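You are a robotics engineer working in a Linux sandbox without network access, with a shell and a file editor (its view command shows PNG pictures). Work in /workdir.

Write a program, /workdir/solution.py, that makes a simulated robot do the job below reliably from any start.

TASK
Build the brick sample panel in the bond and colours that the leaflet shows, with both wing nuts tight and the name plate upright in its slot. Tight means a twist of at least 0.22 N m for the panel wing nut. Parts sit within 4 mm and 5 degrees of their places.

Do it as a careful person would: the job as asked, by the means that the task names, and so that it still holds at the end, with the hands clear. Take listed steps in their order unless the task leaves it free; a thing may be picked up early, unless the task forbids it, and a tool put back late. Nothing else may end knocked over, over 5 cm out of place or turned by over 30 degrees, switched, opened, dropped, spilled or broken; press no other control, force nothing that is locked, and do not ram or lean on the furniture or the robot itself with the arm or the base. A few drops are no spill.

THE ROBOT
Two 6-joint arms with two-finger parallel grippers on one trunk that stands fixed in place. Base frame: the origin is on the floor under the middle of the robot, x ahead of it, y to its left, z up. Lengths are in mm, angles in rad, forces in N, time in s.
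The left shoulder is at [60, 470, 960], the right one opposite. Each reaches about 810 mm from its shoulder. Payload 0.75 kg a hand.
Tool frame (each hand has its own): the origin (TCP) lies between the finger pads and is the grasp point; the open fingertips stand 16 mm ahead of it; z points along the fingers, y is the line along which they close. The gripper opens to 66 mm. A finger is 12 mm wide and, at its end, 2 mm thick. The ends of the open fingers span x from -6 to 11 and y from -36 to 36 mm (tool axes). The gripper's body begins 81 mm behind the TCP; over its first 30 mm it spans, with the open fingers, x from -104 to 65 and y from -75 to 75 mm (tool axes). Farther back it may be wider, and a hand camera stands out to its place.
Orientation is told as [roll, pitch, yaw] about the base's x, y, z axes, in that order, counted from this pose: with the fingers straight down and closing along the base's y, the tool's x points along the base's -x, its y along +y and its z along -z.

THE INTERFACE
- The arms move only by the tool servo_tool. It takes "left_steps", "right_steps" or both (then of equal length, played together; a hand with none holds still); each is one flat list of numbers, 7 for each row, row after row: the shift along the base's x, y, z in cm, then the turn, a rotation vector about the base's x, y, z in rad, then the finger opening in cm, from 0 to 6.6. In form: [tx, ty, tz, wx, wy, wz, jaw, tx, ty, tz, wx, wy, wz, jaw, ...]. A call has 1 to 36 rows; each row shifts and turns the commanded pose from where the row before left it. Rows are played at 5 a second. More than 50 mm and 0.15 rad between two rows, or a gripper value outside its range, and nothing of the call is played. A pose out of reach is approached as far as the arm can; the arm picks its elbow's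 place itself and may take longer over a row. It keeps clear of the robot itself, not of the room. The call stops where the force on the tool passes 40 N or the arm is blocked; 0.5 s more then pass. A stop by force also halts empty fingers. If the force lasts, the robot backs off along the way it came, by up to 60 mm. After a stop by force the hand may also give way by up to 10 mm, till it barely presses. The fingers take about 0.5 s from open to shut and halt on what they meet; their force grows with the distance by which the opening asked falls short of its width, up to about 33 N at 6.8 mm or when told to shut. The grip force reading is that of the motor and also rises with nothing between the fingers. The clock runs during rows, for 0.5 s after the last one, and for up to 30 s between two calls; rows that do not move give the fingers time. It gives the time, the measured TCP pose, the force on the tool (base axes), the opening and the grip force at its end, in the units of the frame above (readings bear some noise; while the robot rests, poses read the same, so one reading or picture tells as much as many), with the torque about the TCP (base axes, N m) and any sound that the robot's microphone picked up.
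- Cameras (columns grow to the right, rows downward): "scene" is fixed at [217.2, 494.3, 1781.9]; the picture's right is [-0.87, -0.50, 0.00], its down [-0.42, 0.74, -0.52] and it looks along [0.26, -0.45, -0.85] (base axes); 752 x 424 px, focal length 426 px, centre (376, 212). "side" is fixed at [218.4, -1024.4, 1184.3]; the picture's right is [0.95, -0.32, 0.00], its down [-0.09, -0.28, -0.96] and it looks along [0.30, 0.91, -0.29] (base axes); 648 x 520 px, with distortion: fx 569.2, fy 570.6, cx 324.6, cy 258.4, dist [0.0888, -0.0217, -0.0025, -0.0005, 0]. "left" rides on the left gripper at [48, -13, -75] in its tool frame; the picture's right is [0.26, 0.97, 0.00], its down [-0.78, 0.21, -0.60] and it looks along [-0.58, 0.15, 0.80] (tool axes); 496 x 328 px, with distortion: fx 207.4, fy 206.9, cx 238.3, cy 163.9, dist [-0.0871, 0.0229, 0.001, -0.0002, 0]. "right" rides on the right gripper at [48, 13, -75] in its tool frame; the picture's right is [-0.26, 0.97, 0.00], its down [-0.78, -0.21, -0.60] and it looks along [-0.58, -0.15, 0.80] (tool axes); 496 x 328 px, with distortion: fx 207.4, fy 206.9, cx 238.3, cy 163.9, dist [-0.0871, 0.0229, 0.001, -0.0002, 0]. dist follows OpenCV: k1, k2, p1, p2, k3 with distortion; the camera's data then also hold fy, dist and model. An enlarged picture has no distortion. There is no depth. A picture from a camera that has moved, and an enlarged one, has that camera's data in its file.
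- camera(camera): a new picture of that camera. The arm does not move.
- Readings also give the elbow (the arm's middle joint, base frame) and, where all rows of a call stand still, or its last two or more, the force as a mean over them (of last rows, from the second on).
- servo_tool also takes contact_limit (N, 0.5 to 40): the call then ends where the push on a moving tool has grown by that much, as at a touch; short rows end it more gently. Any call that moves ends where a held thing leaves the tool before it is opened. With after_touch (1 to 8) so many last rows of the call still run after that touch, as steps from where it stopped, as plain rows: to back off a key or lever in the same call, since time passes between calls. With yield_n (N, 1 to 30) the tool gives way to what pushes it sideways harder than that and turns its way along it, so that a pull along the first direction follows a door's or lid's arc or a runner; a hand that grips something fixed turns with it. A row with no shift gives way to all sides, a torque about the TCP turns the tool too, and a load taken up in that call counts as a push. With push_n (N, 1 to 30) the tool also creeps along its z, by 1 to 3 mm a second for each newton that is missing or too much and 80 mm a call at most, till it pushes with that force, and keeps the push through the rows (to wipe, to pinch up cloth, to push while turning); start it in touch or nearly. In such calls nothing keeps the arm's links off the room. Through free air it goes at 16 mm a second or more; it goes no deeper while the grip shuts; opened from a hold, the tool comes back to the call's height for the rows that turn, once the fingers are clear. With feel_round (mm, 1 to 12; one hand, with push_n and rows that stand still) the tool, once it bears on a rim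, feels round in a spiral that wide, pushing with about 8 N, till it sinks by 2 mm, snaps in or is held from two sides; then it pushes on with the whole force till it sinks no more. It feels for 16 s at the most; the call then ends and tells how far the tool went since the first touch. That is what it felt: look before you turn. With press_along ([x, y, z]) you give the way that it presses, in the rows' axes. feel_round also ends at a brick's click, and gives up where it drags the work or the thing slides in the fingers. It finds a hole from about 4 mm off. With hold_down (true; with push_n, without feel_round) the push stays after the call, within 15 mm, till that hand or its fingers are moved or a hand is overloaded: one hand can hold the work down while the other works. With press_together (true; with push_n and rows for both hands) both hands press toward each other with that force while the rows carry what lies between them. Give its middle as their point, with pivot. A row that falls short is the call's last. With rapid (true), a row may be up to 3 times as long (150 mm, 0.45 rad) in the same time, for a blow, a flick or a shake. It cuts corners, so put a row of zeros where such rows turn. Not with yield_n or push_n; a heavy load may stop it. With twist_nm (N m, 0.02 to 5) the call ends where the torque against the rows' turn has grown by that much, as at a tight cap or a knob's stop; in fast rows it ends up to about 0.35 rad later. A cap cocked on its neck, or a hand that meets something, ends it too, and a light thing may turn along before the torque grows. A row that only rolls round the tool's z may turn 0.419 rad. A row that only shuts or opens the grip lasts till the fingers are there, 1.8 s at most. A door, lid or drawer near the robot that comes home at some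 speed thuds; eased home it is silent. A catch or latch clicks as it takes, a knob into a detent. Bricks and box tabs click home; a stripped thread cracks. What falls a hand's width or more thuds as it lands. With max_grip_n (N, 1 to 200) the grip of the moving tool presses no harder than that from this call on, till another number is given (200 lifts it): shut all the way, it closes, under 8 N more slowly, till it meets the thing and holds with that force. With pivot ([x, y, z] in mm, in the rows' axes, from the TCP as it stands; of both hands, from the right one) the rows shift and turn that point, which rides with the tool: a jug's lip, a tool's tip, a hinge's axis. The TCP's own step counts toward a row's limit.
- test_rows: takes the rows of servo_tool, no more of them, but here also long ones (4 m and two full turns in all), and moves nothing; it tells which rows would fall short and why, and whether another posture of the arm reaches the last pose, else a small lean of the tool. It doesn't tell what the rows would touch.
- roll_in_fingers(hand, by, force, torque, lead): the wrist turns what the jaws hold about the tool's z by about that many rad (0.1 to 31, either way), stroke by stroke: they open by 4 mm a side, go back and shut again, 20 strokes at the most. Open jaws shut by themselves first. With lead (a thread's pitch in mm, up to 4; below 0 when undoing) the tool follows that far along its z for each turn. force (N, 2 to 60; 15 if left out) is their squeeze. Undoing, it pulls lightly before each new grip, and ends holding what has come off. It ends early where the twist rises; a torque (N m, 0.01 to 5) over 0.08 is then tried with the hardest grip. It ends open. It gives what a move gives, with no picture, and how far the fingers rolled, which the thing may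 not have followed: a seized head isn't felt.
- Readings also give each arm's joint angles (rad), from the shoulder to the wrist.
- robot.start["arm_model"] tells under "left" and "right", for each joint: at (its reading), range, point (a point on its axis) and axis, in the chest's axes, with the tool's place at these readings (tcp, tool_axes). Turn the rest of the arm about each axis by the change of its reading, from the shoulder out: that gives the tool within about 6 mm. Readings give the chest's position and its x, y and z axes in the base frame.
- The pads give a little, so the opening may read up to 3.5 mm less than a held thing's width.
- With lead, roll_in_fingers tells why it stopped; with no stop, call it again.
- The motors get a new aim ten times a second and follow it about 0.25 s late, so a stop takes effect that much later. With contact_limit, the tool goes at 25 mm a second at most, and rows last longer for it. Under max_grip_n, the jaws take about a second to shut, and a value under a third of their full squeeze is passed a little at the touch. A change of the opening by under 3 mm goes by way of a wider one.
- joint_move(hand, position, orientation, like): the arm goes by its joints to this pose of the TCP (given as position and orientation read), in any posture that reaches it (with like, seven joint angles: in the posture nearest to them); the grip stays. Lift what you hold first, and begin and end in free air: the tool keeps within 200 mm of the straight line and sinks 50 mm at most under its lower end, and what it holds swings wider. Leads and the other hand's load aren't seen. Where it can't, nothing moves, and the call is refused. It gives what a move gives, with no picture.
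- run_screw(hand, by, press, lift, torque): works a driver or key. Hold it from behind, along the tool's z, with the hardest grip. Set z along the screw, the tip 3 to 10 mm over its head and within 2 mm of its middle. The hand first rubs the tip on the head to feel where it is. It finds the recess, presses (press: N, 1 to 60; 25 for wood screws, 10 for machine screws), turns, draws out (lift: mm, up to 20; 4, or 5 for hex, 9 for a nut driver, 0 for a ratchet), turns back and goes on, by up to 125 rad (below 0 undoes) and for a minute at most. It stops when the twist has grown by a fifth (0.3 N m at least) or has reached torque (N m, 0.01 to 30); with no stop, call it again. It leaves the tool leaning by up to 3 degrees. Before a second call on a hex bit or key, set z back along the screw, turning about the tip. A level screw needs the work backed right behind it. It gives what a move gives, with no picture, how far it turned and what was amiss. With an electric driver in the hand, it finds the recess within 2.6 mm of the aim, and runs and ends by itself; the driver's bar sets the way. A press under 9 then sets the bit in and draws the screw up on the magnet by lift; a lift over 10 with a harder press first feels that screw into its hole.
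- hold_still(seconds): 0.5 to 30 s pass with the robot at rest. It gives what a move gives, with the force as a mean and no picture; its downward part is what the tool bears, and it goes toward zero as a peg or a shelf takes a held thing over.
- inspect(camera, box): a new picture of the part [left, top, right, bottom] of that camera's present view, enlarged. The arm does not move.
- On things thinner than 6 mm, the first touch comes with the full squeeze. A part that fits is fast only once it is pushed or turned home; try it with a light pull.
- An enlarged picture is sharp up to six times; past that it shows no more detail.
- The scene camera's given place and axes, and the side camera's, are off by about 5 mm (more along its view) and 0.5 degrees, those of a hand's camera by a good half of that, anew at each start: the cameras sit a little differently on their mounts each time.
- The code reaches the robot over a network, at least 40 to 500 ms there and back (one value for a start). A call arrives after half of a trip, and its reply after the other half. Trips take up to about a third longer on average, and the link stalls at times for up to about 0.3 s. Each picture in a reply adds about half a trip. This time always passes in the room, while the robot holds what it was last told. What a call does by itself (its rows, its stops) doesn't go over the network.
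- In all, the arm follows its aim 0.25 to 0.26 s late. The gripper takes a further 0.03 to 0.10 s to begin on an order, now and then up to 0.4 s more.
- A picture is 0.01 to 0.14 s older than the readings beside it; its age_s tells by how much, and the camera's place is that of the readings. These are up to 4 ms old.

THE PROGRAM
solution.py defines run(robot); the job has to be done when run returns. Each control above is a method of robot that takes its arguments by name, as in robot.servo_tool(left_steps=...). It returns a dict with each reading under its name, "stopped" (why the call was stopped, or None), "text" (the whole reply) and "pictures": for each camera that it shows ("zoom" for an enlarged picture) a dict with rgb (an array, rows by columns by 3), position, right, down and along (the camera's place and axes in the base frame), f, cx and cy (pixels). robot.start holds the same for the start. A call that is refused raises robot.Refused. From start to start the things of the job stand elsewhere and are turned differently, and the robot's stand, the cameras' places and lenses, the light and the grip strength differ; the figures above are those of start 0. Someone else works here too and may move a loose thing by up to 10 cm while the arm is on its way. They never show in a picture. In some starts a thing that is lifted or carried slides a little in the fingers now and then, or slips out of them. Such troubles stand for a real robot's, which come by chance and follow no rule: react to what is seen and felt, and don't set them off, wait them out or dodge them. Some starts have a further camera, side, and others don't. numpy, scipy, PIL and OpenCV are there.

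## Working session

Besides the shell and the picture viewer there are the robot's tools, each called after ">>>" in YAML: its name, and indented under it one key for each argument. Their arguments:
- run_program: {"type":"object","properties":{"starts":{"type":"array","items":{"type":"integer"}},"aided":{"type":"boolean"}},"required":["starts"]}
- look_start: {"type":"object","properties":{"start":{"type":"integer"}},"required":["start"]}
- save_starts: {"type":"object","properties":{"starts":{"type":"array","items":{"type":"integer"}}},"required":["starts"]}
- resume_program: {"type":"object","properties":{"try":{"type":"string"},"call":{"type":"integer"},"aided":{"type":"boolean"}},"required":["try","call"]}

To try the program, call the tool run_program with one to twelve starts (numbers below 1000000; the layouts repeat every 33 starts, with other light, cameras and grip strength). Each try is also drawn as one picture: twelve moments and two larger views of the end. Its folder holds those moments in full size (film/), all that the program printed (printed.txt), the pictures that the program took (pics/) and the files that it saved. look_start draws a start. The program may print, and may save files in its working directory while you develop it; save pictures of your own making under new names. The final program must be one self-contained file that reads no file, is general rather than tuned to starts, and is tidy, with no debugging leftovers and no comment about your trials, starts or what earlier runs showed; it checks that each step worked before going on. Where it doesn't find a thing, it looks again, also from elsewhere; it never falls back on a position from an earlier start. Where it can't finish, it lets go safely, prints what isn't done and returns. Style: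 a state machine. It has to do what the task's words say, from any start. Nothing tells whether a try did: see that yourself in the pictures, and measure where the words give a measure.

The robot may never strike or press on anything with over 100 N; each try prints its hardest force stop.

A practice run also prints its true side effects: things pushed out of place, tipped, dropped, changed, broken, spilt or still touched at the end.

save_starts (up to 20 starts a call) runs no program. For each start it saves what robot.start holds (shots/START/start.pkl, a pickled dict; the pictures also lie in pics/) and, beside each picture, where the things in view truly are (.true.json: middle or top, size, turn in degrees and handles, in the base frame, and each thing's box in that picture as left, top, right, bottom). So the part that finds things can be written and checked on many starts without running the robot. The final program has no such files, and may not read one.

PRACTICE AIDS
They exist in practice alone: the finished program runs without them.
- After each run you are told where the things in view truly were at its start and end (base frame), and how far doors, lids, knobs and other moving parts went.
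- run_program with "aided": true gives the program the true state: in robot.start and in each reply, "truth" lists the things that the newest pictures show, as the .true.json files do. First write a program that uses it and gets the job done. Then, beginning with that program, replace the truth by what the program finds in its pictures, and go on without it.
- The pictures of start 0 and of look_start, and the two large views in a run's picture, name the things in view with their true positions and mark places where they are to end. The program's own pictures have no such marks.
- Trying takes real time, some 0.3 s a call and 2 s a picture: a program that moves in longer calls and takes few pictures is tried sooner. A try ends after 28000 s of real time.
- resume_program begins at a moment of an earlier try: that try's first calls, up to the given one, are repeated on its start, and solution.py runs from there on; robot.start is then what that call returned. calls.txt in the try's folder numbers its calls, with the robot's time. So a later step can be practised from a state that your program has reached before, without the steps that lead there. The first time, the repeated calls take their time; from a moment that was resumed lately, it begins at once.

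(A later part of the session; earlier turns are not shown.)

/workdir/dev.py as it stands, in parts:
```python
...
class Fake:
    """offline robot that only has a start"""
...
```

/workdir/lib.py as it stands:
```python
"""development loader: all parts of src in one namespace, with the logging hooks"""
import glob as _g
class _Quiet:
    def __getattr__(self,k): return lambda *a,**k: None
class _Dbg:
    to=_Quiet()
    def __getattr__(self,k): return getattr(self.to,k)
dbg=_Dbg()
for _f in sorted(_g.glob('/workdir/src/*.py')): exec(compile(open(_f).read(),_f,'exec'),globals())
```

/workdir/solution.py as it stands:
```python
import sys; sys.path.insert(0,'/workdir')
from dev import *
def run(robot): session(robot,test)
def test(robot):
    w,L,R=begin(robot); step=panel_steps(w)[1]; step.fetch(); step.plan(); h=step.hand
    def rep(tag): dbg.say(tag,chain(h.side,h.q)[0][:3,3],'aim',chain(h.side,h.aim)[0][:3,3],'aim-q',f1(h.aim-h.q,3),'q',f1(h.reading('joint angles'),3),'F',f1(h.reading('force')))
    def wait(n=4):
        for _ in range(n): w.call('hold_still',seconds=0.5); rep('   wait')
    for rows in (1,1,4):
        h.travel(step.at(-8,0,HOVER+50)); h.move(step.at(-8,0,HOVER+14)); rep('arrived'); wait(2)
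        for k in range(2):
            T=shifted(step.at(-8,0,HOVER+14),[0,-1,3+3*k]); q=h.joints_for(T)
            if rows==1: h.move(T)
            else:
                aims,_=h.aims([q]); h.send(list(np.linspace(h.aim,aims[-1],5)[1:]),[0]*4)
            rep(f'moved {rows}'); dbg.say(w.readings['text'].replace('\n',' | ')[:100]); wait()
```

View /workdir/v/s14.png

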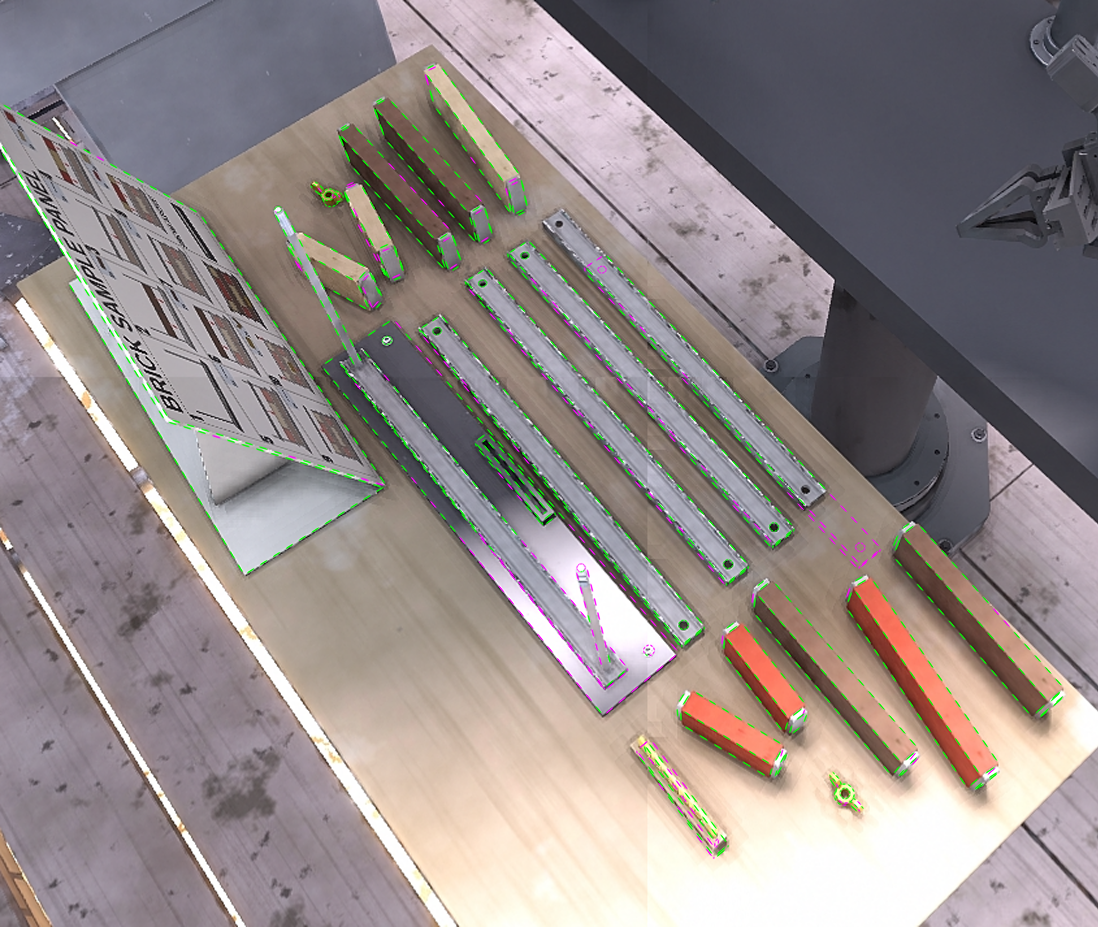

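View /workdir/v/s5.png

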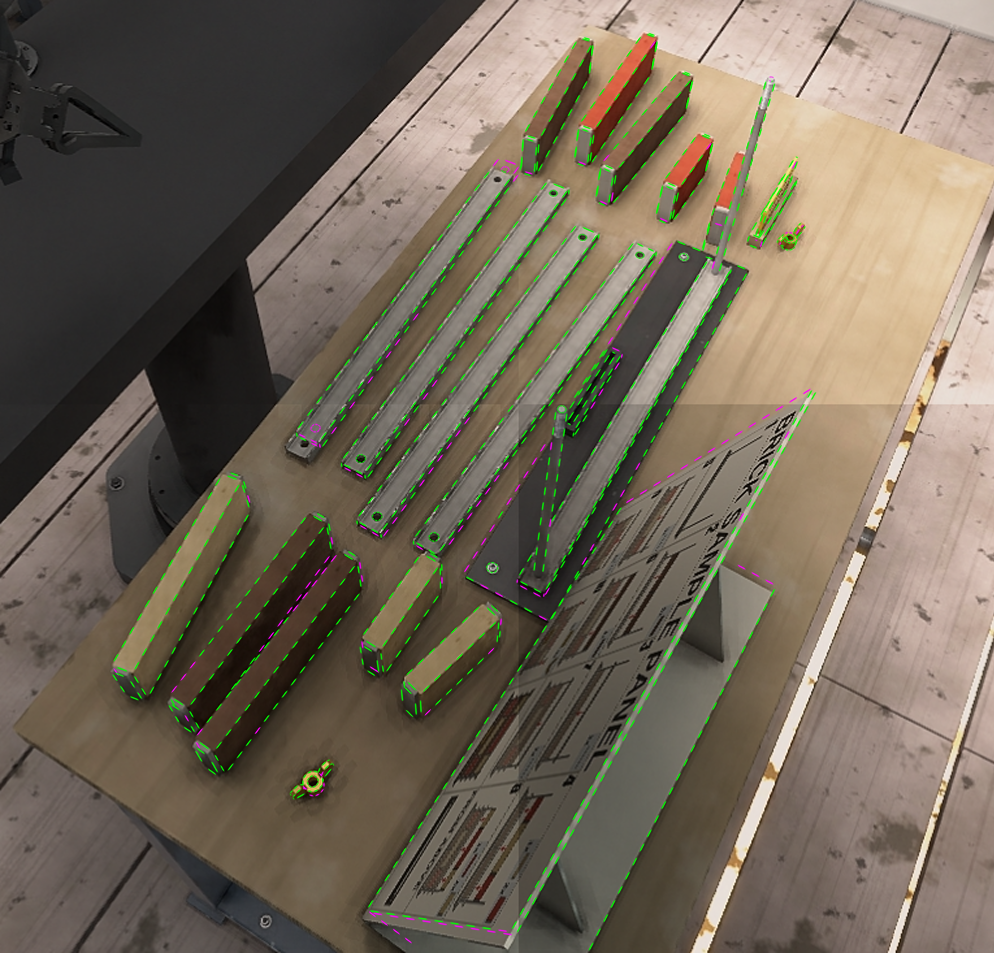

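```bash
cd /workdir; cat runs/013*/solution.py; grep -v "look " runs/013*/log.txt | cut -c1-200 | head -50; grep -v "look \|snap" runs/036*/log.txt | cut -c1-190 | head -40
```

```text
import sys; sys.path.insert(0,'/workdir')
from dev import *
def run(robot): session(robot,test)
def test(robot):
    w=restore(robot,'012',62); L,R=w.hands['left'],w.hands['right']; h=R; nut=h.held
    top=apply(w.base.pose,[0,-ROD_Y,ROD_TOP])
    def on_rod(az,dz):
        T=place(*(top+dz*EZ))@inverse(nut.local); return turned(T,rz(az-np.arctan2(T[1,2],T[0,2])),top)
    def rep(tag,look=True):
        dbg.state(h,tag); dbg.say('  nut',nut.pose[:3,3]-top)
        if look: dbg.snap(w,'left',top,70,tag); dbg.true(nut)
    for dz in (-1,-4,-7):
        h.move(on_rod(1.1,dz),step=3,touch=True); rep(f'down {dz}',dz!=-1)
    for az in (0.7,0.2,-0.4):
        h.move(on_rod(az,-7),touch=True); rep(f'turn {az}')
    h.move(on_rod(-0.4,-1),step=3,touch=True); rep('ease',False)
    dbg.mark(w)
    h.move(on_rod(-0.4,6),step=3,touch=True); rep('pull')
#63 105s down -1 right [616.5 -225.5 1037.9] q [0.22 0.54 1.07 0.72 1.06 -1.06] F [4.0 0.9 1.3] M [-0.05 0.03 0.08] gap 14.7 32.9
#63 105s   nut [0.0 -0.5 -2.1]
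#64 106s down -4 right [617.1 -225.0 1035.2] q [0.22 0.54 1.09 0.73 1.04 -1.07] F [0.5 0.3 3.1] M [-0.04 -0.01 0.04] gap 14.7 32.6
#64 106s   nut [0.7 0.2 -4.7]
#65 106s snap 0 left down -4
#65 106s  nut est [620.5 -218.3 1026.2] yaw -26.3 tilt 0.3 | true [620 -219 1025] -27.0 0
#66 108s down -7 right [617.1 -224.7 1034.8] q [0.22 0.54 1.09 0.73 1.04 -1.07] F [0.9 1.2 4.6] M [-0.05 -0.06 -0.12] gap 14.7 33.0
#66 108s   nut [0.7 0.5 -5.0]
#67 108s snap 1 left down -7
#67 108s  nut est [620.5 -218.0 1025.8] yaw -26.2 tilt 0.4 | true [620 -219 1025] -27.0 0
#68 110s turn 0.7 right [614.7 -222.7 1035.9] q [0.32 0.40 1.31 0.46 0.70 -0.58] F [12.7 4.4 0.1] M [0.11 0.12 0.04] gap 14.7 32.9
#68 110s   nut [0.6 0.8 -4.0]
#69 110s snap 2 left turn 0.7
#69 110s  nut est [620.4 -217.8 1026.9] yaw -49.1 tilt 0.7 | true [620 -218 1025] -50.0 0
#70 113s turn 0.2 right [613.0 -219.7 1034.3] q [0.48 0.39 1.33 -0.32 0.66 0.51] F [-1.5 -1.7 -0.8] M [0.26 -0.07 0.07] gap 14.7 32.7
#70 113s   nut [0.5 0.5 -5.6]
#71 113s snap 3 left turn 0.2
#71 113s  nut est [620.3 -218.1 1025.3] yaw -77.9 tilt 0.8 | true [620 -218 1025] -78.0 0
#72 116s turn -0.4 right [613.3 -215.0 1034.3] q [0.62 0.61 0.96 -0.71 1.18 1.21] F [-3.1 -4.3 -0.6] M [0.22 -0.10 0.09] gap 14.7 32.3
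#72 116s   nut [0.4 1.1 -5.6]
#73 116s snap 4 left turn -0.4
#73 116s  nut est [620.2 -217.6 1025.3] yaw -111.7 tilt 1.0 | true [620 -218 1024] 68.0 0
#74 117s ease right [613.1 -215.7 1034.6] q [0.62 0.62 0.94 -0.70 1.21 1.20] F [-5.2 -4.2 -4.4] M [0.16 -0.20 0.12] gap 14.7 32.8
#74 117s   nut [0.0 0.1 -5.3]
#74 117s MARK  real 26s
#75 119s pull right [612.2 -215.8 1036.3] q [0.62 0.62 0.93 -0.68 1.22 1.18] F [4.4 -0.5 -17.7] M [0.09 -0.20 0.13] gap 14.7 33.0
#75 119s   nut [-1.2 0.2 -3.9]
#76 119s snap 5 left pull
#76 119s  nut est [618.9 -218.5 1027.0] yaw -112.0 tilt 1.7 | true [620 -219 1024] 68.0 0
#79 127s bent right [518.2 -348.9 1211.5] q [0.25 -0.25 2.05 0.01 -0.30 -0.02] F [3.0 0.7 0.3] M [-0.06 0.07 -0.04] gap 57.6 0.0
#82 130s before nut est [619.9 -218.3 1024.8] yaw -111.4 tilt 0.0 | true [620 -218 1024] 68.0 0
#85 132s in nut est [619.9 -218.4 1024.5] yaw -111.6 tilt 0.0 | true [620 -218 1024] 68.0 0
#86 134s MARK in real 19s
#87 136s miss [1.0 -1.5 -0.1]
#88 138s shut at 44 right [620.6 -216.2 1037.0] q [0.13 0.61 1.40 -1.36 -1.07 1.15] F [-6.3 -2.0 0.9] M [0.02 -0.01 -0.13] gap 35.8 32.2
#89 142s TEXT ['right hand out of reach, approached as far as the arm can: row 14 (row 14: the arm would meet the other arm; short by 0.0 mm and 0.052 rad)']
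#89 142s right hand out of reach, approached as far as the arm can right [621.4 -218.6 1034.7] q [0.69 0.59 1.44 1.37 -1.03 -1.03] F [-10.5 -2.9 -0.7] M [0.08 0.15 0.12] gap 35.8 32.8
#89 142s miss [-0.5 0.5 -2.2 0.1 -0.0 3.1]
#92 143s stroke 0 nut est [619.8 -218.5 1024.1] yaw 162.6 tilt 0.1 | true [620 -218 1024] -18.0 0
#93 148s miss [1.9 2.0 11.4]
#94 149s shut at 45 right [622.2 -213.9 1047.8] q [0.13 0.61 1.36 -1.37 -1.09 1.19] F [-4.2 -1.2 0.4] M [0.08 -0.01 0.04] gap 0.0 22.5
#95 152s TEXT ['right hand out of reach, approached as far as the arm can: row 15 (row 15: the arm would meet the other arm; short by 0.0 mm and 0.07 rad)']
#95 152s right hand out of reach, approached as far as the arm can right [625.7 -221.9 1046.5] q [0.68 0.58 1.43 1.34 -1.02 -1.01] F [-4.3 -4.3 2.3] M [-0.03 0.01 0.14] gap 0.0 23.0
#95 152s miss [3.8 -2.9 10.4 -0.3 -1.6 3.7]
#98 154s stroke 1 nut est [619.8 -218.5 1024.1] yaw 84.2 tilt 0.1 | true [620 -218 1024] 83.0 0
#99 158s miss [-2.3 4.4 1.1]
#100 159s shut at 45 right [621.1 -214.6 1037.0] q [0.13 0.62 1.37 -1.39 -1.08 1.19] F [0.6 1.2 0.0] M [0.03 -0.01 -0.15] gap 34.9 32.7
#101 163s TEXT ['right hand out of reach, approached as far as the arm can: row 15 (row 15: the arm would meet the other arm; short by 0.0 mm and 0.07 rad)']
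#101 163s right hand out of reach, approached as far as the arm can right [623.3 -219.2 1036.1] q [0.68 0.59 1.44 1.36 -1.02 -1.02] F [-1.8 -2.3 0.5] M [-0.08 -0.05 0.13] gap 35.0 33.1
#101 163s miss [1.3 -0.1 0.0 -0.3 -0.1 3.8]
#104 164s stroke 2 nut est [619.9 -218.4 1024.1] yaw -6.7 tilt 0.1 | true [620 -219 1024] -7.0 0
#105 169s miss [0.1 0.3 4.7]
#106 170s shut at 45 right [620.4 -214.8 1041.7] q [0.13 0.61 1.37 -1.37 -1.09 1.18] F [-2.8 1.4 -0.4] M [0.13 -0.09 0.15] gap 3.1 32.9
#107 174s TEXT ['right hand out of reach, approached as far as the arm can: row 15 (row 15: the arm would meet the other arm; short by 0.0 mm and 0.07 rad)']
#107 174s right hand out of reach, approached as far as the arm can right [622.3 -218.8 1040.5] q [0.68 0.58 1.44 1.35 -1.03 -1.03] F [-3.9 -3.3 0.5] M [0.04 0.07 0.19] gap 2.8 33.1
#107 174s miss [0.4 0.3 4.4 -1.2 -0.6 3.6]
#110 176s stroke 3 nut est [620.0 -218.4 1023.8] yaw -106.5 tilt 0.0 | true [620 -219 1023] 73.0 0
#111 180s miss [2.1 -2.3 3.6]
#112 182s shut at 45 right [620.2 -214.3 1040.0] q [0.13 0.62 1.36 -1.38 -1.09 1.18] F [-4.0 -1.6 0.7] M [-0.12 0.10 -0.03] gap 36.0 33.4
#113 185s TEXT ['right hand out of reach, approached as far as the arm can: row 15 (row 15: the arm would meet the other arm; short by 0.0 mm and 0.07 rad)']
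#113 185s right hand out of reach, approached as far as the arm can right [622.5 -219.0 1039.0] q [0.68 0.59 1.44 1.35 -1.04 -1.01] F [-12.3 -6.8 -0.2] M [0.09 0.07 0.17] gap 36.0 33.2
#113 185s miss [0.5 0.1 3.2 -0.9 -1.2 3.3]
#116 186s stroke 4 nut est [619.9 -218.4 1023.4] yaw 164.0 tilt 0.1 | true [620 -218 1023] -16.0 0
#117 191s miss [2.1 -0.3 1.7]
#118 192s shut at 45 right [620.6 -214.2 1035.8] q [0.12 0.63 1.35 -1.39 -1.10 1.17] F [-7.4 -1.3 1.5] M [-0.13 0.13 -0.14] gap 2.7 33.1
#119 196s TEXT ['right hand out of reach, approached as far as the arm can: row 15 (row 15: the arm would meet the other arm; short by 0.0 mm and 0.052 rad)', 'the right wrist leant on somet
#119 196s right hand out of reach, approached as far as the arm can right [622.4 -219.0 1034.9] q [0.68 0.59 1.44 1.36 -1.03 -1.03] F [-12.3 -4.5 -0.2] M [0.25 0.37 0.13] gap 2.6 32.9
#119 196s miss [0.4 0.1 -0.4 -1.3 -0.0 3.3]
#122 198s stroke 5 nut est [620.0 -218.4 1023.4] yaw 71.4 tilt 0.0 | true [620 -218 1023] 71.0 0
```

```bash
cd /workdir; python3 - <<'EOF'
from dev import *
for n in list(range(20))+list(range(33,39)):
    r=Fake(n); nut=[t for t in r.truth if 'nut' in t['name']]; pl=[t for t in r.truth if 'plate' in t['name']][0]
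    print(n,[(t['centre'],t['yaw']) for t in nut],pl['centre'],pl['yaw'],pl.get('size'),'side' in r.start['pictures'])
EOF
```

```text
0 [([590.0, -514.0, 751.0], -119.0)] [690.0, 275.0, 768.0] -90.0 [100.0, 4.0, 46.0] True
1 [([644.0, -506.0, 751.0], -119.0)] [690.0, 275.0, 768.0] -90.0 [100.0, 4.0, 46.0] True
2 [([608.0, -483.0, 751.0], -102.0)] [640.0, 325.0, 768.0] -90.0 [100.0, 4.0, 46.0] True
3 [([575.0, -474.0, 751.0], -126.0)] [640.0, 325.0, 768.0] -90.0 [100.0, 4.0, 46.0] True
4 [([654.0, -494.0, 751.0], -116.0)] [690.0, 275.0, 768.0] -90.0 [100.0, 4.0, 46.0] True
5 [([547.0, -470.0, 751.0], -108.0)] [640.0, 325.0, 768.0] -90.0 [100.0, 4.0, 46.0] True
6 [([523.0, -464.0, 751.0], -116.0)] [640.0, 325.0, 768.0] -90.0 [100.0, 4.0, 46.0] True
7 [([529.0, -422.0, 751.0], -97.0)] [640.0, 325.0, 768.0] -90.0 [100.0, 4.0, 46.0] True
8 [([586.0, -452.0, 751.0], -51.0)] [640.0, 325.0, 768.0] -90.0 [100.0, 4.0, 46.0] True
9 [([614.0, -434.0, 751.0], -105.0)] [640.0, 325.0, 768.0] -90.0 [100.0, 4.0, 46.0] True
10 [([626.0, -446.0, 751.0], -96.0)] [640.0, 325.0, 768.0] -90.0 [100.0, 4.0, 46.0] True
11 [([579.0, -468.0, 751.0], -95.0)] [640.0, 325.0, 768.0] -90.0 [100.0, 4.0, 46.0] True
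12 [([530.0, -429.0, 751.0], -105.0)] [640.0, 325.0, 768.0] -90.0 [100.0, 4.0, 46.0] True
13 [([516.0, -442.0, 751.0], -100.0)] [640.0, 325.0, 768.0] -90.0 [100.0, 4.0, 46.0] True
14 [([525.0, -432.0, 751.0], -66.0)] [640.0, 325.0, 768.0] -90.0 [100.0, 4.0, 46.0] True
15 [([559.0, -440.0, 751.0], -121.0)] [640.0, 325.0, 768.0] -90.0 [100.0, 4.0, 46.0] True
16 [([559.0, -457.0, 751.0], -93.0)] [640.0, 275.0, 768.0] -90.0 [100.0, 4.0, 46.0] True
17 [([628.0, -522.0, 751.0], -67.0)] [690.0, 275.0, 768.0] -90.0 [100.0, 4.0, 46.0] True
18 [([591.0, -456.0, 751.0], -113.0)] [640.0, 325.0, 768.0] -90.0 [100.0, 4.0, 46.0] True
19 [([575.0, -421.0, 751.0], -123.0)] [640.0, 325.0, 768.0] -90.0 [100.0, 4.0, 46.0] True
33 [([590.0, -514.0, 751.0], -119.0)] [690.0, 275.0, 768.0] -90.0 [100.0, 4.0, 46.0] True
34 [([644.0, -506.0, 751.0], -119.0)] [690.0, 275.0, 768.0] -90.0 [100.0, 4.0, 46.0] True
35 [([608.0, -483.0, 751.0], -102.0)] [640.0, 325.0, 768.0] -90.0 [100.0, 4.0, 46.0] True
36 [([575.0, -474.0, 751.0], -126.0)] [640.0, 325.0, 768.0] -90.0 [100.0, 4.0, 46.0] True
37 [([654.0, -494.0, 751.0], -116.0)] [690.0, 275.0, 768.0] -90.0 [100.0, 4.0, 46.0] True
38 [([547.0, -470.0, 751.0], -108.0)] [640.0, 325.0, 768.0] -90.0 [100.0, 4.0, 46.0] True
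```

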